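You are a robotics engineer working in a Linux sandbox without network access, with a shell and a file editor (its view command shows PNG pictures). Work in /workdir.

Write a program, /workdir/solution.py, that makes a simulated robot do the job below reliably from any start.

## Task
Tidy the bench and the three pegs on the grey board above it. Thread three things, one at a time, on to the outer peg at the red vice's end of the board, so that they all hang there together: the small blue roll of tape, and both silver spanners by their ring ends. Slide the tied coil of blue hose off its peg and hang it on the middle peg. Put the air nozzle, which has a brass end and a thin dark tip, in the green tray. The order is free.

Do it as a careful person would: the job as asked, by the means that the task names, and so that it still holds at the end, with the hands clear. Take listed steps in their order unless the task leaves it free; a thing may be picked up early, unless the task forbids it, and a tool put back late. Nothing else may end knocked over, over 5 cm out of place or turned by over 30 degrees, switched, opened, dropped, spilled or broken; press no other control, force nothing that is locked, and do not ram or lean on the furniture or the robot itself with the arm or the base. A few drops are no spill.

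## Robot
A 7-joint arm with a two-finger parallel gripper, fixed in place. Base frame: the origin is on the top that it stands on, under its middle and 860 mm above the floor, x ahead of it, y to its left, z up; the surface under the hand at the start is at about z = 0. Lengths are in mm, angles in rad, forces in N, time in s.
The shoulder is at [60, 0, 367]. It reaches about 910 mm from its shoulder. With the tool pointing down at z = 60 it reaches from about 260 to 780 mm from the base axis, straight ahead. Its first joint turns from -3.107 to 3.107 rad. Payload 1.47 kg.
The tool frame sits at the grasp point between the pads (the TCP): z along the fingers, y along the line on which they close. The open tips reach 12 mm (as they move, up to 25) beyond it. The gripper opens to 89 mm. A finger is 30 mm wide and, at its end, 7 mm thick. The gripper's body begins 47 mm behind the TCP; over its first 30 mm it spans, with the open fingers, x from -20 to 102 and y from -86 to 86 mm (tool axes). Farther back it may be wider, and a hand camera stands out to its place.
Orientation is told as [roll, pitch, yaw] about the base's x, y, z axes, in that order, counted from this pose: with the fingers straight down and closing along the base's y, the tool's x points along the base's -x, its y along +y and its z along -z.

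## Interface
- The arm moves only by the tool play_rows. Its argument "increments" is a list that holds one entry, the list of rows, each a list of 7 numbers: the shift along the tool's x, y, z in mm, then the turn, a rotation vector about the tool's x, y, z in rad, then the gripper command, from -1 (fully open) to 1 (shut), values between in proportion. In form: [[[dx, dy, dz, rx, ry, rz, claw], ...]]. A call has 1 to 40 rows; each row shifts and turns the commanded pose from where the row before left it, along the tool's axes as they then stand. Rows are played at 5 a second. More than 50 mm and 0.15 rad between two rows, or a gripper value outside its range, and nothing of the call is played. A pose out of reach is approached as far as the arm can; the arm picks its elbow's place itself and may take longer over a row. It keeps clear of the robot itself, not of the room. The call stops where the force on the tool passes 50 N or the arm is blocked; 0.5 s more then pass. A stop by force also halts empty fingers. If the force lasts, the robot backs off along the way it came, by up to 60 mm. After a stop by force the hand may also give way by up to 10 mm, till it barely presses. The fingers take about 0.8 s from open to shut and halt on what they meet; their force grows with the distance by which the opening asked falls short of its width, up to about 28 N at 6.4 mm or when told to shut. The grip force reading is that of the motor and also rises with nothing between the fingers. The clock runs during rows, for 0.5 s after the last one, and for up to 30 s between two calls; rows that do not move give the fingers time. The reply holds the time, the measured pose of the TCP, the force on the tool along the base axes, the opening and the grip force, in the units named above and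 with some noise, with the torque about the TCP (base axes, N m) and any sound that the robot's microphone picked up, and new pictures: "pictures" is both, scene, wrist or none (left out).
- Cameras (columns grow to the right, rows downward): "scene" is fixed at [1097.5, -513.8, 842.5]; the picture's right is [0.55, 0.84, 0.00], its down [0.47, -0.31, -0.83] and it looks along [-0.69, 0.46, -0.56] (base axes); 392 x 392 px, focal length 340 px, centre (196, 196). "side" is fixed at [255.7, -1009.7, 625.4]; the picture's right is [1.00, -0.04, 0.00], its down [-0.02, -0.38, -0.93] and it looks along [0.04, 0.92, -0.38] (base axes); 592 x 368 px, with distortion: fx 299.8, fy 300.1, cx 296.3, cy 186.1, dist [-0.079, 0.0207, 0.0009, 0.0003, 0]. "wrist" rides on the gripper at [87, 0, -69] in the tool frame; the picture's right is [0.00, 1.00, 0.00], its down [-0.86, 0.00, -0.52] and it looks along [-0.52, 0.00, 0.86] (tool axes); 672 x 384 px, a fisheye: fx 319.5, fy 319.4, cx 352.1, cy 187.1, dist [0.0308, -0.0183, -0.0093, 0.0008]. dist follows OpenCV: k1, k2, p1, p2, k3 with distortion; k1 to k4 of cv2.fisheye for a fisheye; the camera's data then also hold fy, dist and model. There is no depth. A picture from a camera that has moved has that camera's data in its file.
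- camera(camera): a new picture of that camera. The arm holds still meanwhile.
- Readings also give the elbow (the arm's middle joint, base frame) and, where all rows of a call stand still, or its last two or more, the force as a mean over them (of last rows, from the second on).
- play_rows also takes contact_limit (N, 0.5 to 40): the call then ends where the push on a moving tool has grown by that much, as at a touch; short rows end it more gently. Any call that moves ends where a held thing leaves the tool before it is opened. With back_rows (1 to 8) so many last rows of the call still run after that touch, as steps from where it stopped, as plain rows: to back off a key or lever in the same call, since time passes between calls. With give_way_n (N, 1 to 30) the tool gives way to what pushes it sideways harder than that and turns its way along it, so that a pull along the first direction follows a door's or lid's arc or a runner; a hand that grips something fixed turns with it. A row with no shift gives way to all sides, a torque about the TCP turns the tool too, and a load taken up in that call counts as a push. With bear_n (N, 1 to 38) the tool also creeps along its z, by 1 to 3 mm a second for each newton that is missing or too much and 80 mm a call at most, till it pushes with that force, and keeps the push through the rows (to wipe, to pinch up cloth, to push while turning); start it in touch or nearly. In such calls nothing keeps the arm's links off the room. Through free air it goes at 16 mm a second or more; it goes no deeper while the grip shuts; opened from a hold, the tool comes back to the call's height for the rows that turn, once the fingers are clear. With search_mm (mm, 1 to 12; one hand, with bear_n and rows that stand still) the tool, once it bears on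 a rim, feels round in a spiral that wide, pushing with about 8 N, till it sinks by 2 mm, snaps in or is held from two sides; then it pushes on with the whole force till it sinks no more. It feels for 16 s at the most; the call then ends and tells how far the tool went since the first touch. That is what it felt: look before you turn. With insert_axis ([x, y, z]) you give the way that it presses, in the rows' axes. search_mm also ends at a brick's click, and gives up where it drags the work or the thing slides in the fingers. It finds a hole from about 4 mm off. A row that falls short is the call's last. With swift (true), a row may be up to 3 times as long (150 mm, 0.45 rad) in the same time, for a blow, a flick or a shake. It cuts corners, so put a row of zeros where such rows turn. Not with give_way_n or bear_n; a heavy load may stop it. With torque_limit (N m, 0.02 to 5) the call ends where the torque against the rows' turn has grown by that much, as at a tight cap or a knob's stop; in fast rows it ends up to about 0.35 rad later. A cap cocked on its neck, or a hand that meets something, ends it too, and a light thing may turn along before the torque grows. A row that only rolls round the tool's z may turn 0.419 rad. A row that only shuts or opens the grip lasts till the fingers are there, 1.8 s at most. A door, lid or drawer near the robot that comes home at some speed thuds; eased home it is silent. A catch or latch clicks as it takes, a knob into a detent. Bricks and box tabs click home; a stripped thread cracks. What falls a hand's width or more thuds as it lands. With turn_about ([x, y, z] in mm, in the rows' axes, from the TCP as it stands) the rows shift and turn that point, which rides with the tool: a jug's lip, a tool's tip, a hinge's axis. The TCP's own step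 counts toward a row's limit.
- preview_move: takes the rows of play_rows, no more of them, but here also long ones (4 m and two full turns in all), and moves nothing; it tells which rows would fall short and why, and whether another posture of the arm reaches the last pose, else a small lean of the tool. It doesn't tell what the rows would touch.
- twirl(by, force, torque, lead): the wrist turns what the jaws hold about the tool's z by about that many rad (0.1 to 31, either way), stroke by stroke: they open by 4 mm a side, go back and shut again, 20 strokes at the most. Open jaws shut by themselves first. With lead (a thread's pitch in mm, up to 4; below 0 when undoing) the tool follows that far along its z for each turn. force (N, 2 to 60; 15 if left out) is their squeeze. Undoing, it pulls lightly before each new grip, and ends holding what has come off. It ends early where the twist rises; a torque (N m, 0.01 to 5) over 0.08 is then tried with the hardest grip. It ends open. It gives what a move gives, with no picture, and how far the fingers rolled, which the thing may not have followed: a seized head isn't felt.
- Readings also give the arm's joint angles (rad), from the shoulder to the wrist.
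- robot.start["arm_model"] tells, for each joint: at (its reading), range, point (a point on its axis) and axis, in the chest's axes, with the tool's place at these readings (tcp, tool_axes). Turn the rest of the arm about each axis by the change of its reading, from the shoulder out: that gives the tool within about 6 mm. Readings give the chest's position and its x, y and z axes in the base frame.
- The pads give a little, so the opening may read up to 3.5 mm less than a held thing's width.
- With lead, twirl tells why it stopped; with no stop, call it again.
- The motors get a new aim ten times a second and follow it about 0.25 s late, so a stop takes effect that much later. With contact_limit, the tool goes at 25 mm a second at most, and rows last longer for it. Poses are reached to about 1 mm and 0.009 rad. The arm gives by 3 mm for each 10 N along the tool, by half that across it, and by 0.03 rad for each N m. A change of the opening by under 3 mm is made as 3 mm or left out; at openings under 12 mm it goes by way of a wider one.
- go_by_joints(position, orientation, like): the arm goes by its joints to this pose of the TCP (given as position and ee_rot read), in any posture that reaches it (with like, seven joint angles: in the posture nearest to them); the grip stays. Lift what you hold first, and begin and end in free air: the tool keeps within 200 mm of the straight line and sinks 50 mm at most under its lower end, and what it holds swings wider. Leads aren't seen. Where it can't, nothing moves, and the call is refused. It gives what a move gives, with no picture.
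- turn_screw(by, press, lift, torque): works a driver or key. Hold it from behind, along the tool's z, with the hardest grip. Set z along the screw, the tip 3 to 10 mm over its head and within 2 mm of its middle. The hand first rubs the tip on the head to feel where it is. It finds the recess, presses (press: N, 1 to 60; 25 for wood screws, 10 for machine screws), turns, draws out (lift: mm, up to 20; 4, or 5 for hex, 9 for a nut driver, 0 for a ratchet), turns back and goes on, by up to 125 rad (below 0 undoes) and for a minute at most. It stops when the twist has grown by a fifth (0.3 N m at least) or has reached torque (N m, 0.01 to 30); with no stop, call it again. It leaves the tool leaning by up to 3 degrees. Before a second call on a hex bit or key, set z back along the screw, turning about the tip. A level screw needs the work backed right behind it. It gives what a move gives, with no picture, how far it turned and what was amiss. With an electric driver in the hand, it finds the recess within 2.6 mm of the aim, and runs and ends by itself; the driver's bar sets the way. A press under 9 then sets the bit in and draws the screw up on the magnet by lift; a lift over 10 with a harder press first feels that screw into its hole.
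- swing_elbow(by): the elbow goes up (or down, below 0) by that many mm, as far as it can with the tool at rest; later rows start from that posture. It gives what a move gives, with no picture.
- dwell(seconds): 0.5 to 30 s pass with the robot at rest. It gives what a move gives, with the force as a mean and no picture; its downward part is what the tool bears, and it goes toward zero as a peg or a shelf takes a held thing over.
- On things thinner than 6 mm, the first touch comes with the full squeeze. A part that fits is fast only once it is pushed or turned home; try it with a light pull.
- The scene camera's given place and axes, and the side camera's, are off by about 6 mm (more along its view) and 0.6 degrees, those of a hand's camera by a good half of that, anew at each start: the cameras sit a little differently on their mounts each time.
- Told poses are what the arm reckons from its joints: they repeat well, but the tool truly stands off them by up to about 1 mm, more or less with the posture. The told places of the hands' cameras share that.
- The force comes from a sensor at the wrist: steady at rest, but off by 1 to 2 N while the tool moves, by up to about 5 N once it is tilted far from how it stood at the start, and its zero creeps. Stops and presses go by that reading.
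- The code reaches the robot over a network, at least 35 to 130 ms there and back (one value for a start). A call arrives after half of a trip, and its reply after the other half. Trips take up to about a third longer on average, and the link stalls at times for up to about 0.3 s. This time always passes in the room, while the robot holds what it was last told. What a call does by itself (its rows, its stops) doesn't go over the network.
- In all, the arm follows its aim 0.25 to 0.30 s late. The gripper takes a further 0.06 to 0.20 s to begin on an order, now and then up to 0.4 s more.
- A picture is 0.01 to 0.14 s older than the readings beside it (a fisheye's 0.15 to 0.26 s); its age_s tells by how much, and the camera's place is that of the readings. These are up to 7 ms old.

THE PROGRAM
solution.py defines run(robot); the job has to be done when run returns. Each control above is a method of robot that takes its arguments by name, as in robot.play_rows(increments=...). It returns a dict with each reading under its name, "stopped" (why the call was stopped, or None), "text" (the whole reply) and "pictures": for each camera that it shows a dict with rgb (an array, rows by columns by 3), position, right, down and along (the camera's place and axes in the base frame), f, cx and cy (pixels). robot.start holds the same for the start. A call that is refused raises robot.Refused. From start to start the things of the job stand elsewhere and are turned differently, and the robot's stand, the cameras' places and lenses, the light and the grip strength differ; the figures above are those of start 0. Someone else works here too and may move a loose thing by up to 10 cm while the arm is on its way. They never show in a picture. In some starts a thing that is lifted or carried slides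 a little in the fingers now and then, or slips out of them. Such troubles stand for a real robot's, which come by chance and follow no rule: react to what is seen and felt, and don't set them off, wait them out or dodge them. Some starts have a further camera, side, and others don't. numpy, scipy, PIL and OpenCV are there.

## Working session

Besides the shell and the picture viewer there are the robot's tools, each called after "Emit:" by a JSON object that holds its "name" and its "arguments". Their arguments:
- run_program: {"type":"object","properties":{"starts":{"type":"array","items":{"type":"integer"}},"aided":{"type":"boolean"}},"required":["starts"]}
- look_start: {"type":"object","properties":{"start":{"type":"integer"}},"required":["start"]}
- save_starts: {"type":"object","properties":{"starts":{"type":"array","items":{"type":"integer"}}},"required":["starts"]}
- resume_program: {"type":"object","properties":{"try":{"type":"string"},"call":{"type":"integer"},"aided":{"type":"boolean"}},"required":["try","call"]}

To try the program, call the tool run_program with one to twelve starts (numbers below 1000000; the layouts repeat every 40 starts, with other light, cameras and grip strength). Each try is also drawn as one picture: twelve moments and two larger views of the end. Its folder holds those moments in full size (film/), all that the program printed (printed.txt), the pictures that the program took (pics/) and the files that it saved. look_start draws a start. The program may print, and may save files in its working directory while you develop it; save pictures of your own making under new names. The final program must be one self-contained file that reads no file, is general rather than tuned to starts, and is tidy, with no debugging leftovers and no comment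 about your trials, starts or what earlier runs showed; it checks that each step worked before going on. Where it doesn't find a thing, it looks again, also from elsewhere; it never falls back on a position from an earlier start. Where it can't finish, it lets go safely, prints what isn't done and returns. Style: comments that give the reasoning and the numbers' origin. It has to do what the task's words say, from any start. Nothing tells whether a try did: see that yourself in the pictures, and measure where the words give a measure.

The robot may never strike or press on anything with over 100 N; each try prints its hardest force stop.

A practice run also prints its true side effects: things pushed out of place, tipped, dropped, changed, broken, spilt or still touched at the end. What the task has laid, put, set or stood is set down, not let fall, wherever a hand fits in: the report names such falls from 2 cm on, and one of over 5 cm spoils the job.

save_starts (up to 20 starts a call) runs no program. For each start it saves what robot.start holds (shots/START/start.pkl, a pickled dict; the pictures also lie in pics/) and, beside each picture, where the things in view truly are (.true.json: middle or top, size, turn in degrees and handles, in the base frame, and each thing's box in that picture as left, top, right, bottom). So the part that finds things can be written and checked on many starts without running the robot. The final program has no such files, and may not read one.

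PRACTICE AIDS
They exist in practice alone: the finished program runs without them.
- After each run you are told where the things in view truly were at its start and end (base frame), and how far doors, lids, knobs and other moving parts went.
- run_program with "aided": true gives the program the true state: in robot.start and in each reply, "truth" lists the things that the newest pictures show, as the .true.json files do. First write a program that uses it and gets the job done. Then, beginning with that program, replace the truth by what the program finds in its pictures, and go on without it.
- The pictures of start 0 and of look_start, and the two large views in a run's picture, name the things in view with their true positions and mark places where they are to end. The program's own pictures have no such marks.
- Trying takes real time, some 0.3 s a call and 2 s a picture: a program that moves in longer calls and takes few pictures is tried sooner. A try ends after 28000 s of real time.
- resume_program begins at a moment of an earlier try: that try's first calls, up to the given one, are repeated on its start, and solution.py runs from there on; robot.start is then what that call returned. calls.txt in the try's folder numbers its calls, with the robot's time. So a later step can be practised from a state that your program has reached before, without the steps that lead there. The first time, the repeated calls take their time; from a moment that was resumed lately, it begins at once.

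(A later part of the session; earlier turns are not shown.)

Emit:
{"name": "run_program", "arguments": {"starts": [201,202,203,204,205,207,208,209,210,211,212,213]}}

```text
start 201: the program ran to its end; ended at 613 s after 345 calls; force stops 0; side effects: none; picture: runs/035_start201/film.png
truly, at the start (base frame, mm): insulating tape middle [304.0, -59.0, 10.0], turned -80.0 degrees; right peg top [420.0, 580.0, 463.0], turned 0.0 degrees; spanner middle [247.0, 101.0, 4.0], turned 133.0 degrees; spanner middle [390.0, 172.0, 4.0], turned 109.0 degrees; tied hose coil middle [100.0, 582.0, 405.0], turned 0.0 degrees; middle peg top [260.0, 580.0, 463.0], turned 0.0 degrees; brass air nozzle middle [465.0, 433.0, 7.0], turned 73.0 degrees; green pass tray middle [538.0, -32.0, 15.0], turned 71.0 degrees
truly, at the end (base frame, mm): insulating tape middle [420.0, 572.0, 446.0], turned 0.0 degrees; right peg top [420.0, 580.0, 463.0], turned 0.0 degrees; spanner middle [421.0, 602.0, 380.0], turned -63.0 degrees; spanner middle [421.0, 587.0, 380.0], turned -57.0 degrees; tied hose coil middle [259.0, 589.0, 405.0], turned 0.0 degrees; middle peg top [260.0, 580.0, 463.0], turned 0.0 degrees; brass air nozzle middle [535.0, -31.0, 11.0], turned 27.0 degrees; green pass tray middle [538.0, -32.0, 15.0], turned 71.0 degrees; gauge plunger middle [290.0, 350.0, 125.0], slid to -0.0 (shut 0.0, open 40.0); vice jaw middle [710.0, 470.0, 70.0], slid to -0.0 (shut 0.0, open 80.0); vice screw bar middle [785.0, 470.0, 46.0], turned to -0.0 degrees (shut 0.0, open 200.0)
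truly, parts that move: gauge plunger slides from 0 (shut) to 40 (open) mm: -0 at the start, -0 to -0 on the way, -0 at the end; hand valve lever turns from -20 (shut) to 20 (open) degrees: -20 at the start, -20 to -20 on the way, -20 at the end; vice jaw slides from 0 (shut) to 80 (open) mm: -0 at the start, -0 to -0 on the way, -0 at the end; vice screw bar turns from 0 (shut) to 200 (open) degrees: -0 at the start, -0 to -0 on the way, -0 at the end; throttle knob turns from -90 (shut) to 90 (open) degrees: 90 at the start, 90 to 90 on the way, 90 at the end; test cylinder rod slides from 0 (shut) to 60 (open) mm: 0 at the start, 0 to 0 on the way, 0 at the end; red air valve lever turns from 90 (shut) to 0 (open) degrees: 0 at the start, 0 to 0 on the way, 0 at the end
 612.8  END views 49 cpu 70

start 202: the program ran to its end; ended at 1096 s after 570 calls; force stops 0; side effects: none; picture: runs/035_start202/film.png
truly, at the start (base frame, mm): insulating tape middle [317.0, -81.0, 10.0], turned 128.0 degrees; right peg top [470.0, 580.0, 463.0], turned 0.0 degrees; spanner middle [226.0, 86.0, 4.0], turned 175.0 degrees; spanner middle [470.0, 207.0, 4.0], turned -116.0 degrees; tied hose coil middle [150.0, 582.0, 405.0], turned 0.0 degrees; middle peg top [310.0, 580.0, 463.0], turned 0.0 degrees; brass air nozzle middle [497.0, 472.0, 7.0], turned 47.0 degrees; green pass tray middle [503.0, -37.0, 15.0], turned -24.0 degrees
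truly, at the end (base frame, mm): insulating tape middle [470.0, 574.0, 450.0], turned 179.0 degrees; right peg top [470.0, 580.0, 463.0], turned 0.0 degrees; spanner middle [471.0, 586.0, 380.0], turned -5.0 degrees; spanner middle [469.0, 600.0, 380.0], turned -120.0 degrees; tied hose coil middle [309.0, 600.0, 405.0], turned -4.0 degrees; middle peg top [310.0, 580.0, 463.0], turned 0.0 degrees; brass air nozzle middle [510.0, -36.0, 11.0], turned 17.0 degrees; green pass tray middle [504.0, -37.0, 15.0], turned -24.0 degrees; gauge plunger middle [340.0, 350.0, 125.0], slid to -0.0 (shut 0.0, open 40.0); throttle knob middle [110.0, 385.0, 41.0], turned to 90.0 degrees (shut -90.0, open 90.0)
truly, parts that move: red air valve lever turns from 90 (shut) to 0 (open) degrees: 0 at the start, 0 to 0 on the way, 0 at the end; hand valve lever turns from -20 (shut) to 20 (open) degrees: -20 at the start, -20 to -20 on the way, -20 at the end; gauge plunger slides from 0 (shut) to 40 (open) mm: -0 at the start, -0 to -0 on the way, -0 at the end; vice jaw slides from 0 (shut) to 80 (open) mm: -0 at the start, -0 to -0 on the way, -0 at the end; test cylinder rod slides from 0 (shut) to 60 (open) mm: 0 at the start, 0 to 0 on the way, 0 at the end; throttle knob turns from -90 (shut) to 90 (open) degrees: 90 at the start, 90 to 90 on the way, 90 at the end; blue release sleeve slides from 0 (shut) to 5 (open) mm: -0 at the start, -0 to -0 on the way, -0 at the end; vice screw bar turns from 0 (shut) to 200 (open) degrees: -0 at the start, -0 to -0 on the way, -0 at the end
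 224.9   ! take(nozzle ) Failed('stopped in row 4: the held thing left the tool; the commanded pose is now the measured one')
 375.5   ! thread(52.50) Failed('the spanner has slipped out of the fingers')
 500.4    ! begin() Failed('the held thing left the tool; the commanded pose is now the measured one')
 559.3   ! take(spanner ) Failed('stopped in row 7: the held thing left the tool; the commanded pose is now the measured one')
 760.9    ! begin() Failed('the held thing left the tool; the commanded pose is now the measured one')
 836.8    ! begin() Failed('the held thing left the tool; the commanded pose is now the measured one')
1095.9  END views 73 cpu 186

start 203: the program ran to its end; ended at 711 s after 378 calls; force stops 0; side effects: none; picture: runs/035_start203/film.png
truly, at the start (base frame, mm): insulating tape middle [224.0, -285.0, 10.0], turned 10.0 degrees; right peg top [742.0, 78.0, 463.0], turned -45.0 degrees; spanner middle [279.0, -51.0, 4.0], turned 119.0 degrees; spanner middle [488.0, -208.0, 4.0], turned 163.0 degrees; tied hose coil middle [518.0, 306.0, 405.0], turned -45.0 degrees; middle peg top [629.0, 191.0, 463.0], turned -45.0 degrees; brass air nozzle middle [727.0, -28.0, 7.0], turned -78.0 degrees; green pass tray middle [382.0, -368.0, 15.0], turned -120.0 degrees
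truly, at the end (base frame, mm): insulating tape middle [736.0, 71.0, 446.0], turned -43.0 degrees; right peg top [742.0, 78.0, 463.0], turned -45.0 degrees; spanner middle [758.0, 92.0, 380.0], turned -99.0 degrees; spanner middle [749.0, 83.0, 380.0], turned -100.0 degrees; tied hose coil middle [647.0, 208.0, 405.0], turned -47.0 degrees; middle peg top [629.0, 191.0, 463.0], turned -45.0 degrees; brass air nozzle middle [385.0, -372.0, 11.0], turned -162.0 degrees; green pass tray middle [382.0, -368.0, 15.0], turned -120.0 degrees; gauge plunger middle [488.0, 7.0, 125.0], slid to -0.0 (shut 0.0, open 40.0)
truly, parts that move: gauge plunger slides from 0 (shut) to 40 (open) mm: -0 at the start, -0 to -0 on the way, -0 at the end; hand valve lever turns from -20 (shut) to 20 (open) degrees: -20 at the start, -20 to -20 on the way, -20 at the end; vice jaw slides from 0 (shut) to 80 (open) mm: -0 at the start, -0 to -0 on the way, -0 at the end; red air valve lever turns from 90 (shut) to 0 (open) degrees: 0 at the start, 0 to 0 on the way, 0 at the end; test cylinder rod slides from 0 (shut) to 60 (open) mm: 0 at the start, 0 to 0 on the way, 0 at the end; throttle knob turns from -90 (shut) to 90 (open) degrees: 90 at the start, 90 to 90 on the way, 90 at the end; vice screw bar turns from 0 (shut) to 200 (open) degrees: -0 at the start, -0 to -0 on the way, -0 at the end
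 320.4   ! take(spanner ) Failed('the fingers stand 0 mm apart, so they have not got the spanner')
 711.1  END views 50 cpu 94

start 204: the program ran to its end; ended at 932 s after 487 calls; force stops 0; side effects: none; picture: runs/035_start204/film.png
truly, at the start (base frame, mm): insulating tape middle [287.0, -250.0, 10.0], turned 135.0 degrees; right peg top [742.0, 78.0, 463.0], turned -45.0 degrees; spanner middle [232.0, -90.0, 4.0], turned -10.0 degrees; spanner middle [426.0, -153.0, 4.0], turned 88.0 degrees; tied hose coil middle [518.0, 306.0, 405.0], turned -45.0 degrees; middle peg top [629.0, 191.0, 463.0], turned -45.0 degrees; brass air nozzle middle [681.0, -203.0, 7.0], turned 24.0 degrees; green pass tray middle [255.0, -391.0, 15.0], turned 17.0 degrees
truly, at the end (base frame, mm): insulating tape middle [737.0, 72.0, 446.0], turned 135.0 degrees; right peg top [742.0, 78.0, 463.0], turned -45.0 degrees; spanner middle [749.0, 84.0, 380.0], turned -98.0 degrees; spanner middle [759.0, 93.0, 380.0], turned -104.0 degrees; tied hose coil middle [640.0, 200.0, 405.0], turned -45.0 degrees; middle peg top [629.0, 191.0, 463.0], turned -45.0 degrees; brass air nozzle middle [258.0, -389.0, 11.0], turned -121.0 degrees; green pass tray middle [256.0, -391.0, 15.0], turned 17.0 degrees; gauge plunger middle [488.0, 7.0, 125.0], slid to -0.0 (shut 0.0, open 40.0); throttle knob middle [350.0, 195.0, 41.0], turned to 90.0 degrees (shut -90.0, open 90.0)
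truly, parts that move: gauge plunger slides from 0 (shut) to 40 (open) mm: -0 at the start, -0 to -0 on the way, -0 at the end; hand valve lever turns from -20 (shut) to 20 (open) degrees: -20 at the start, -20 to -20 on the way, -20 at the end; vice jaw slides from 0 (shut) to 80 (open) mm: -0 at the start, -0 to -0 on the way, -0 at the end; red air valve lever turns from 90 (shut) to 0 (open) degrees: 0 at the start, 0 to 0 on the way, 0 at the end; test cylinder rod slides from 0 (shut) to 60 (open) mm: 0 at the start, 0 to 0 on the way, 0 at the end; throttle knob turns from -90 (shut) to 90 (open) degrees: 90 at the start, 90 to 90 on the way, 90 at the end; blue release sleeve slides from 0 (shut) to 5 (open) mm: -0 at the start, -0 to -0 on the way, -0 at the end; vice screw bar turns from 0 (shut) to 200 (open) degrees: -0 at the start, -0 to -0 on the way, -0 at the end
 230.4   ! take(nozzle ) Failed('stopped in row 9: the held thing left the tool; the commanded pose is now the measured one')
 380.3   ! take(spanner ) Failed('stopped in row 9: the held thing left the tool; the commanded pose is now the measured one')
 439.4   ! take(spanner ) Failed('the fingers stand 0 mm apart, so they have not got the spanner')
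 627.1   ! take(spanner ) Failed('stopped in row 9: the held thing left the tool; the commanded pose is now the measured one')
 932.0  END views 60 cpu 152

start 205: the program ran to its end; ended at 1151 s after 578 calls; force stops 0; side effects: spanner was dropped, not set down; spanner was dropped, not set down; picture: runs/035_start205/film.png
truly, at the start (base frame, mm): insulating tape middle [411.0, -124.0, 10.0], turned 99.0 degrees; right peg top [570.0, 580.0, 463.0], turned 0.0 degrees; spanner middle [252.0, 68.0, 4.0], turned 62.0 degrees; spanner middle [546.0, 49.0, 4.0], turned -156.0 degrees; tied hose coil middle [250.0, 582.0, 405.0], turned 0.0 degrees; middle peg top [410.0, 580.0, 463.0], turned 0.0 degrees; brass air nozzle middle [779.0, 304.0, 7.0], turned 45.0 degrees; green pass tray middle [736.0, -51.0, 15.0], turned -112.0 degrees
truly, at the end (base frame, mm): insulating tape middle [570.0, 565.0, 447.0], turned 176.0 degrees; right peg top [570.0, 580.0, 463.0], turned 0.0 degrees; spanner middle [570.0, 587.0, 380.0], turned -79.0 degrees; spanner middle [571.0, 599.0, 380.0], turned -59.0 degrees; tied hose coil middle [411.0, 594.0, 405.0], turned -3.0 degrees; middle peg top [410.0, 580.0, 463.0], turned 0.0 degrees; brass air nozzle middle [738.0, -51.0, 11.0], turned 27.0 degrees; green pass tray middle [737.0, -51.0, 15.0], turned -112.0 degrees; gauge plunger middle [440.0, 350.0, 125.0], slid to -0.0 (shut 0.0, open 40.0); throttle knob middle [210.0, 385.0, 41.0], turned to 90.0 degrees (shut -90.0, open 90.0)
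truly, parts that move: gauge plunger slides from 0 (shut) to 40 (open) mm: -0 at the start, -0 to -0 on the way, -0 at the end; hand valve lever turns from -20 (shut) to 20 (open) degrees: -20 at the start, -20 to -20 on the way, -20 at the end; vice jaw slides from 0 (shut) to 80 (open) mm: -0 at the start, -0 to -0 on the way, -0 at the end; red air valve lever turns from 90 (shut) to 0 (open) degrees: 0 at the start, 0 to 0 on the way, 0 at the end; test cylinder rod slides from 0 (shut) to 60 (open) mm: 0 at the start, 0 to 0 on the way, 0 at the end; throttle knob turns from -90 (shut) to 90 (open) degrees: 90 at the start, 90 to 90 on the way, 90 at the end; vice screw bar turns from 0 (shut) to 200 (open) degrees: -0 at the start, -0 to -0 on the way, -0 at the end; blue release sleeve slides from 0 (shut) to 5 (open) mm: -0 at the start, -0 to -0 on the way, -0 at the end
 381.3    ! begin() Failed('the held thing left the tool; the commanded pose is now the measured one')
 451.6    ! begin() Failed('the held thing left the tool; the commanded pose is now the measured one')
 522.9   ! take(spanner ) Failed('stopped in row 7: the held thing left the tool; the commanded pose is now the measured one')
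 702.2   ! take(spanner ) Failed('stopped in row 10: the held thing left the tool; the commanded pose is now the measured one')
 767.9   ! take(spanner ) Failed('stopped in row 15: the held thing left the tool; the commanded pose is now the measured one')
 843.8    ! begin() Failed('the held thing left the tool; the commanded pose is now the measured one')
1150.8  END views 76 cpu 210

start 207: the program ran to its end; ended at 1160 s after 591 calls; force stops 0; side effects: none; picture: runs/035_start207/film.png
truly, at the start (base frame, mm): insulating tape middle [166.0, -265.0, 10.0], turned -134.0 degrees; right peg top [742.0, 78.0, 463.0], turned -45.0 degrees; spanner middle [139.0, -198.0, 4.0], turned -134.0 degrees; spanner middle [375.0, -308.0, 4.0], turned 14.0 degrees; tied hose coil middle [518.0, 306.0, 405.0], turned -45.0 degrees; middle peg top [629.0, 191.0, 463.0], turned -45.0 degrees; brass air nozzle middle [607.0, -78.0, 7.0], turned -172.0 degrees; green pass tray middle [419.0, -452.0, 15.0], turned 46.0 degrees
truly, at the end (base frame, mm): insulating tape middle [736.0, 72.0, 449.0], turned -42.0 degrees; right peg top [742.0, 78.0, 463.0], turned -45.0 degrees; spanner middle [756.0, 92.0, 380.0], turned -155.0 degrees; spanner middle [746.0, 80.0, 380.0], turned -37.0 degrees; tied hose coil middle [639.0, 202.0, 405.0], turned -45.0 degrees; middle peg top [629.0, 191.0, 463.0], turned -45.0 degrees; brass air nozzle middle [419.0, -452.0, 11.0], turned -176.0 degrees; green pass tray middle [419.0, -453.0, 15.0], turned 46.0 degrees; gauge plunger middle [488.0, 7.0, 125.0], slid to -0.0 (shut 0.0, open 40.0); throttle knob middle [350.0, 195.0, 41.0], turned to 90.0 degrees (shut -90.0, open 90.0)
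truly, parts that move: gauge plunger slides from 0 (shut) to 40 (open) mm: -0 at the start, -0 to -0 on the way, -0 at the end; vice jaw slides from 0 (shut) to 80 (open) mm: -0 at the start, -0 to -0 on the way, -0 at the end; hand valve lever turns from -20 (shut) to 20 (open) degrees: -20 at the start, -20 to -20 on the way, -20 at the end; red air valve lever turns from 90 (shut) to 0 (open) degrees: 0 at the start, 0 to 0 on the way, 0 at the end; test cylinder rod slides from 0 (shut) to 60 (open) mm: 0 at the start, 0 to 0 on the way, 0 at the end; throttle knob turns from -90 (shut) to 90 (open) degrees: 90 at the start, 90 to 90 on the way, 90 at the end; vice screw bar turns from 0 (shut) to 200 (open) degrees: -0 at the start, -0 to -0 on the way, -0 at the end; blue release sleeve slides from 0 (shut) to 5 (open) mm: -0 at the start, -0 to -0 on the way, -0 at the end
 263.5   ! take(nozzle ) Failed('stopped in row 5: the held thing left the tool; the commanded pose is now the measured one')
 320.1   ! take(nozzle ) Failed('stopped in row 15: the held thing left the tool; the commanded pose is now the measured one')
 484.6    ! begin() Failed('the held thing left the tool; the commanded pose is now the measured one')
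 733.0    ! begin() Failed('the held thing left the tool; the commanded pose is now the measured one')
 784.2   ! take(spanner ) Failed('stopped in row 4: the held thing left the tool; the commanded pose is now the measured one')
 841.6   ! take(spanner ) Failed('the fingers stand 0 mm apart, so they have not got the spanner')
 931.5   ! thread(39.50) Failed('the spanner has slipped out of the fingers')
1159.6  END views 78 cpu 212

start 208: the program ran to its end; ended at 1375 s after 671 calls; force stops 0; side effects: none; picture: runs/035_start208/film.png
truly, at the start (base frame, mm): insulating tape middle [260.0, -12.0, 10.0], turned -129.0 degrees; right peg top [420.0, 580.0, 463.0], turned 0.0 degrees; spanner middle [230.0, 97.0, 4.0], turned 157.0 degrees; spanner middle [521.0, 194.0, 4.0], turned -122.0 degrees; tied hose coil middle [100.0, 582.0, 405.0], turned 0.0 degrees; middle peg top [260.0, 580.0, 463.0], turned 0.0 degrees; brass air nozzle middle [392.0, 479.0, 7.0], turned -71.0 degrees; green pass tray middle [436.0, 42.0, 15.0], turned 6.0 degrees
truly, at the end (base frame, mm): insulating tape middle [420.0, 573.0, 446.0], turned -1.0 degrees; right peg top [420.0, 580.0, 463.0], turned 0.0 degrees; spanner middle [421.0, 589.0, 380.0], turned -61.0 degrees; spanner middle [421.0, 603.0, 380.0], turned -48.0 degrees; tied hose coil middle [260.0, 587.0, 405.0], turned -1.0 degrees; middle peg top [260.0, 580.0, 463.0], turned 0.0 degrees; brass air nozzle middle [436.0, 43.0, 11.0], turned -36.0 degrees; green pass tray middle [436.0, 42.0, 15.0], turned 6.0 degrees; gauge plunger middle [290.0, 350.0, 125.0], slid to -0.0 (shut 0.0, open 40.0); vice jaw middle [710.0, 470.0, 70.0], slid to -0.0 (shut 0.0, open 80.0);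 vice screw bar middle [785.0, 470.0, 46.0], turned to -0.0 degrees (shut 0.0, open 200.0)
truly, parts that move: gauge plunger slides from 0 (shut) to 40 (open) mm: -0 at the start, -0 to -0 on the way, -0 at the end; hand valve lever turns from -20 (shut) to 20 (open) degrees: -20 at the start, -20 to -20 on the way, -20 at the end; vice jaw slides from 0 (shut) to 80 (open) mm: -0 at the start, -0 to -0 on the way, -0 at the end; vice screw bar turns from 0 (shut) to 200 (open) degrees: -0 at the start, -0 to -0 on the way, -0 at the end; throttle knob turns from -90 (shut) to 90 (open) degrees: 90 at the start, 90 to 90 on the way, 90 at the end; test cylinder rod slides from 0 (shut) to 60 (open) mm: 0 at the start, 0 to 0 on the way, 0 at the end; red air valve lever turns from 90 (shut) to 0 (open) degrees: 0 at the start, 0 to 0 on the way, 0 at the end; blue release sleeve slides from 0 (shut) to 5 (open) mm: -0 at the start, -0 to -0 on the way, -0 at the end
the measured one')
 406.8   ! take(spanner ) Failed('stopped in row 4: the held thing left the tool; the commanded pose is now the measured one')
 475.2   ! take(spanner ) Failed('the fingers stand 0 mm apart, so they have not got the spanner')
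 568.9   ! take(spanner ) Failed('stopped in row 6: the held thing left the tool; the commanded pose is now the measured one')
 654.4   ! thread(52.50) Failed('stopped in row 10: the held thing left the tool; the commanded pose is now the measured one')
 746.2    ! begin() Failed('the held thing left the tool; the commanded pose is now the measured one')
 838.4   ! take(spanner ) Failed('the fingers came down on something beside the spanner')
 883.9   ! take(spanner ) Failed('the fingers came down on something beside the spanner')
 987.6   ! take(spanner ) Failed('the fingers came down on something beside the spanner')
1374.7  END views 88 cpu 254

start 209: the program ran to its end; ended at 614 s after 343 calls; force stops 0; side effects: none; picture: runs/035_start209/film.png
truly, at the start (base frame, mm): insulating tape middle [314.0, 15.0, 10.0], turned -79.0 degrees; right peg top [470.0, 580.0, 463.0], turned 0.0 degrees; spanner middle [228.0, 128.0, 4.0], turned -95.0 degrees; spanner middle [519.0, 175.0, 4.0], turned 4.0 degrees; tied hose coil middle [150.0, 582.0, 405.0], turned 0.0 degrees; middle peg top [310.0, 580.0, 463.0], turned 0.0 degrees; brass air nozzle middle [445.0, 401.0, 7.0], turned -68.0 degrees; green pass tray middle [540.0, -66.0, 15.0], turned 34.0 degrees
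truly, at the end (base frame, mm): insulating tape middle [470.0, 570.0, 446.0], turned 0.0 degrees; right peg top [470.0, 580.0, 463.0], turned 0.0 degrees; spanner middle [471.0, 587.0, 380.0], turned -58.0 degrees; spanner middle [470.0, 602.0, 380.0], turned -71.0 degrees; tied hose coil middle [311.0, 590.0, 405.0], turned 1.0 degrees; middle peg top [310.0, 580.0, 463.0], turned 0.0 degrees; brass air nozzle middle [537.0, -69.0, 11.0], turned -102.0 degrees; green pass tray middle [541.0, -65.0, 15.0], turned 34.0 degrees; gauge plunger middle [340.0, 350.0, 125.0], slid to -0.0 (shut 0.0, open 40.0); throttle knob middle [110.0, 385.0, 41.0], turned to 90.0 degrees (shut -90.0, open 90.0); test cylinder rod middle [94.0, 460.0, 40.0], slid to 0.0 (shut 0.0, open 60.0)
truly, parts that move: red air valve lever turns from 90 (shut) to 0 (open) degrees: 0 at the start, 0 to 0 on the way, 0 at the end; gauge plunger slides from 0 (shut) to 40 (open) mm: -0 at the start, -0 to -0 on the way, -0 at the end; hand valve lever turns from -20 (shut) to 20 (open) degrees: -20 at the start, -20 to -20 on the way, -20 at the end; vice jaw slides from 0 (shut) to 80 (open) mm: -0 at the start, -0 to -0 on the way, -0 at the end; test cylinder rod slides from 0 (shut) to 60 (open) mm: 0 at the start, 0 to 0 on the way, 0 at the end; throttle knob turns from -90 (shut) to 90 (open) degrees: 90 at the start, 90 to 90 on the way, 90 at the end; vice screw bar turns from 0 (shut) to 200 (open) degrees: -0 at the start, -0 to -0 on the way, -0 at the end
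 614.1  END views 49 cpu 77

start 210: the program ran to its end; ended at 886 s after 439 calls; force stops 0; side effects: none; picture: runs/035_start210/film.png
truly, at the start (base frame, mm): insulating tape middle [408.0, -64.0, 10.0], turned -144.0 degrees; right peg top [520.0, 580.0, 463.0], turned 0.0 degrees; spanner middle [274.0, 65.0, 4.0], turned 145.0 degrees; spanner middle [568.0, 79.0, 4.0], turned -33.0 degrees; tied hose coil middle [200.0, 582.0, 405.0], turned 0.0 degrees; middle peg top [360.0, 580.0, 463.0], turned 0.0 degrees; brass air nozzle middle [451.0, 435.0, 7.0], turned 96.0 degrees; green pass tray middle [674.0, -81.0, 15.0], turned 35.0 degrees
truly, at the end (base frame, mm): insulating tape middle [520.0, 573.0, 446.0], turned -4.0 degrees; right peg top [520.0, 580.0, 463.0], turned 0.0 degrees; spanner middle [521.0, 588.0, 380.0], turned -56.0 degrees; spanner middle [521.0, 602.0, 380.0], turned -56.0 degrees; tied hose coil middle [361.0, 586.0, 405.0], turned 0.0 degrees; middle peg top [360.0, 580.0, 463.0], turned 0.0 degrees; brass air nozzle middle [683.0, -81.0, 11.0], turned -7.0 degrees; green pass tray middle [675.0, -81.0, 15.0], turned 35.0 degrees; gauge plunger middle [390.0, 350.0, 125.0], slid to -0.0 (shut 0.0, open 40.0); throttle knob middle [160.0, 385.0, 41.0], turned to 90.0 degrees (shut -90.0, open 90.0); test cylinder rod middle [144.0, 460.0, 40.0], slid to 0.0 (shut 0.0, open 60.0)
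truly, parts that move: gauge plunger slides from 0 (shut) to 40 (open) mm: -0 at the start, -0 to -0 on the way, -0 at the end; hand valve lever turns from -20 (shut) to 20 (open) degrees: -20 at the start, -20 to -20 on the way, -20 at the end; vice jaw slides from 0 (shut) to 80 (open) mm: -0 at the start, -0 to -0 on the way, -0 at the end; vice screw bar turns from 0 (shut) to 200 (open) degrees: -0 at the start, -0 to -0 on the way, -0 at the end; red air valve lever turns from 90 (shut) to 0 (open) degrees: 0 at the start, 0 to 0 on the way, 0 at the end; test cylinder rod slides from 0 (shut) to 60 (open) mm: 0 at the start, 0 to 0 on the way, 0 at the end; throttle knob turns from -90 (shut) to 90 (open) degrees: 90 at the start, 90 to 90 on the way, 90 at the end; blue release sleeve slides from 0 (shut) to 5 (open) mm: -0 at the start, -0 to -0 on the way, -0 at the end
 262.4   ! take(nozzle ) Failed('the fingers came down on something beside the nozzle')
 694.5   ! take(tape ) Failed('stopped in row 11: the held thing left the tool; the commanded pose is now the measured one')
 885.9  END views 60 cpu 138

start 211: the program ran to its end; ended at 1244 s after 731 calls; force stops 0; side effects: none; picture: runs/035_start211/film.png
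truly, at the start (base frame, mm): insulating tape middle [37.0, -239.0, 10.0], turned 69.0 degrees; right peg top [580.0, -420.0, 463.0], turned -90.0 degrees; spanner middle [134.0, -171.0, 4.0], turned -76.0 degrees; spanner middle [68.0, -514.0, 4.0], turned -15.0 degrees; tied hose coil middle [582.0, -100.0, 405.0], turned -90.0 degrees; middle peg top [580.0, -260.0, 463.0], turned -90.0 degrees; brass air nozzle middle [283.0, -426.0, 7.0], turned -169.0 degrees; green pass tray middle [28.0, -635.0, 15.0], turned 19.0 degrees
truly, at the end (base frame, mm): insulating tape middle [573.0, -420.0, 446.0], turned 89.0 degrees; right peg top [580.0, -420.0, 463.0], turned -90.0 degrees; spanner middle [588.0, -421.0, 380.0], turned -148.0 degrees; spanner middle [602.0, -421.0, 380.0], turned -147.0 degrees; tied hose coil middle [582.0, -100.0, 405.0], turned -90.0 degrees; middle peg top [580.0, -260.0, 463.0], turned -90.0 degrees; brass air nozzle middle [29.0, -633.0, 11.0], turned 156.0 degrees; green pass tray middle [28.0, -635.0, 15.0], turned 19.0 degrees; gauge plunger middle [350.0, -290.0, 125.0], slid to -0.0 (shut 0.0, open 40.0); vice jaw middle [470.0, -711.0, 70.0], slid to -0.0 (shut 0.0, open 80.0); vice screw bar middle [470.0, -785.0, 46.0], turned to -0.0 degrees (shut 0.0, open 200.0)
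truly, parts that move: gauge plunger slides from 0 (shut) to 40 (open) mm: -0 at the start, -0 to -0 on the way, -0 at the end; red air valve lever turns from 90 (shut) to 0 (open) degrees: 0 at the start, 0 to 0 on the way, 0 at the end; hand valve lever turns from -20 (shut) to 20 (open) degrees: -20 at the start, -20 to -20 on the way, -20 at the end; blue release sleeve slides from 0 (shut) to 5 (open) mm: -0 at the start, -0 to -0 on the way, -0 at the end; clip feeder switch turns from -22 (shut) to 22 (open) degrees: -22 at the start, -22 to -22 on the way, -22 at the end; throttle knob turns from -90 (shut) to 90 (open) degrees: 90 at the start, 90 to 90 on the way, 90 at the end; vice jaw slides from 0 (shut) to 80 (open) mm: -0 at the start, -0 to -0 on the way, -0 at the end; vice screw bar turns from 0 (shut) to 200 (open) degrees: -0 at the start, -0 to -0 on the way, -0 at the end
ed('the coil is on no peg')
 119.4  ! move_coil() Failed('the coil is on no peg')
 127.9  ! move_coil() Failed('the coil is on no peg')
 136.3  ! move_coil() Failed('the coil is on no peg')
 144.7  ! move_coil() Failed('the coil is on no peg')
 587.1   ! take(spanner ) Failed('the spanner was never where it had been seen')
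 755.2   ! take(spanner ) Failed('the spanner was never where it had been seen')
 941.6   ! take(spanner ) Failed('the spanner was never where it had been seen')
1181.3  ! move_coil() Failed('the coil is on no peg')
1189.9  ! move_coil() Failed('the coil is on no peg')
1198.2  ! move_coil() Failed('the coil is on no peg')
1206.6  ! move_coil() Failed('the coil is on no peg')
1215.0  ! move_coil() Failed('the coil is on no peg')
1223.3  ! move_coil() Failed('the coil is on no peg')
Not done: the coil on the middle peg (the coil is on no peg)
1244.4  END views 99 cpu 206

start 212: the program ran to its end; ended at 706 s after 387 calls; force stops 0; side effects: none; picture: runs/035_start212/film.png
truly, at the start (base frame, mm): insulating tape middle [252.0, -204.0, 10.0], turned 96.0 degrees; right peg top [778.0, 42.0, 463.0], turned -45.0 degrees; spanner middle [250.0, -9.0, 4.0], turned -107.0 degrees; spanner middle [502.0, -249.0, 4.0], turned 75.0 degrees; tied hose coil middle [553.0, 270.0, 405.0], turned -45.0 degrees; middle peg top [665.0, 156.0, 463.0], turned -45.0 degrees; brass air nozzle middle [605.0, -138.0, 7.0], turned -12.0 degrees; green pass tray middle [501.0, -450.0, 15.0], turned -72.0 degrees
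truly, at the end (base frame, mm): insulating tape middle [772.0, 37.0, 446.0], turned 132.0 degrees; right peg top [778.0, 42.0, 463.0], turned -45.0 degrees; spanner middle [794.0, 58.0, 380.0], turned -103.0 degrees; spanner middle [785.0, 49.0, 380.0], turned -111.0 degrees; tied hose coil middle [672.0, 164.0, 405.0], turned -45.0 degrees; middle peg top [665.0, 156.0, 463.0], turned -45.0 degrees; brass air nozzle middle [511.0, -451.0, 11.0], turned -32.0 degrees; green pass tray middle [502.0, -451.0, 15.0], turned -72.0 degrees; gauge plunger middle [523.0, -28.0, 125.0], slid to -0.0 (shut 0.0, open 40.0); throttle knob middle [385.0, 159.0, 41.0], turned to 90.0 degrees (shut -90.0, open 90.0); test cylinder rod middle [427.0, 223.0, 40.0], slid to 0.0 (shut 0.0, open 60.0)
truly, parts that move: gauge plunger slides from 0 (shut) to 40 (open) mm: -0 at the start, -0 to -0 on the way, -0 at the end; hand valve lever turns from -20 (shut) to 20 (open) degrees: -20 at the start, -20 to -20 on the way, -20 at the end; vice jaw slides from 0 (shut) to 80 (open) mm: -0 at the start, -0 to -0 on the way, -0 at the end; vice screw bar turns from 0 (shut) to 200 (open) degrees: -0 at the start, -0 to -0 on the way, -0 at the end; red air valve lever turns from 90 (shut) to 0 (open) degrees: 0 at the start, 0 to 0 on the way, 0 at the end; test cylinder rod slides from 0 (shut) to 60 (open) mm: 0 at the start, 0 to 0 on the way, 0 at the end; throttle knob turns from -90 (shut) to 90 (open) degrees: 90 at the start, 90 to 90 on the way, 90 at the end; blue release sleeve slides from 0 (shut) to 5 (open) mm: -0 at the start, -0 to -0 on the way, -0 at the end
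 705.7  END views 48 cpu 92

start 213: the program ran to its end; ended at 841 s after 419 calls; force stops 0; side effects: none; picture: runs/035_start213/film.png
truly, at the start (base frame, mm): insulating tape middle [214.0, -194.0, 10.0], turned 106.0 degrees; right peg top [742.0, 78.0, 463.0], turned -45.0 degrees; spanner middle [207.0, 1.0, 4.0], turned -137.0 degrees; spanner middle [449.0, -189.0, 4.0], turned 109.0 degrees; tied hose coil middle [518.0, 306.0, 405.0], turned -45.0 degrees; middle peg top [629.0, 191.0, 463.0], turned -45.0 degrees; brass air nozzle middle [700.0, -246.0, 7.0], turned 9.0 degrees; green pass tray middle [300.0, -281.0, 15.0], turned -157.0 degrees
truly, at the end (base frame, mm): insulating tape middle [737.0, 73.0, 446.0], turned 127.0 degrees; right peg top [742.0, 78.0, 463.0], turned -45.0 degrees; spanner middle [748.0, 82.0, 380.0], turned -95.0 degrees; spanner middle [755.0, 90.0, 380.0], turned -20.0 degrees; tied hose coil middle [644.0, 206.0, 405.0], turned -45.0 degrees; middle peg top [629.0, 191.0, 463.0], turned -45.0 degrees; brass air nozzle middle [303.0, -277.0, 11.0], turned 64.0 degrees; green pass tray middle [300.0, -281.0, 15.0], turned -157.0 degrees; gauge plunger middle [488.0, 7.0, 125.0], slid to -0.0 (shut 0.0, open 40.0); throttle knob middle [350.0, 195.0, 41.0], turned to 90.0 degrees (shut -90.0, open 90.0); test cylinder rod middle [392.0, 259.0, 40.0], slid to 0.0 (shut 0.0, open 60.0)
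truly, parts that move: gauge plunger slides from 0 (shut) to 40 (open) mm: -0 at the start, -0 to -0 on the way, -0 at the end; hand valve lever turns from -20 (shut) to 20 (open) degrees: -20 at the start, -20 to -20 on the way, -20 at the end; vice jaw slides from 0 (shut) to 80 (open) mm: -0 at the start, -0 to -0 on the way, -0 at the end; vice screw bar turns from 0 (shut) to 200 (open) degrees: -0 at the start, -0 to -0 on the way, -0 at the end; red air valve lever turns from 90 (shut) to 0 (open) degrees: 0 at the start, 0 to 0 on the way, 0 at the end; test cylinder rod slides from 0 (shut) to 60 (open) mm: 0 at the start, 0 to 0 on the way, 0 at the end; throttle knob turns from -90 (shut) to 90 (open) degrees: 90 at the start, 90 to 90 on the way, 90 at the end
 270.6   ! take(nozzle ) Failed('stopped in row 5: the held thing left the tool; the commanded pose is now the measured one')
 337.8   ! take(nozzle ) Failed('the fingers stand 16 mm apart, so they have not got the nozzle')
 586.6    ! settle([[290.5  14.2  52.3]/24 [220.5  14.8  52.3]/24 [220.5  14.8  26.3]/24] 2.67) Failed('nothing was felt where the bench should be')
 841.1  END views 60 cpu 153
```

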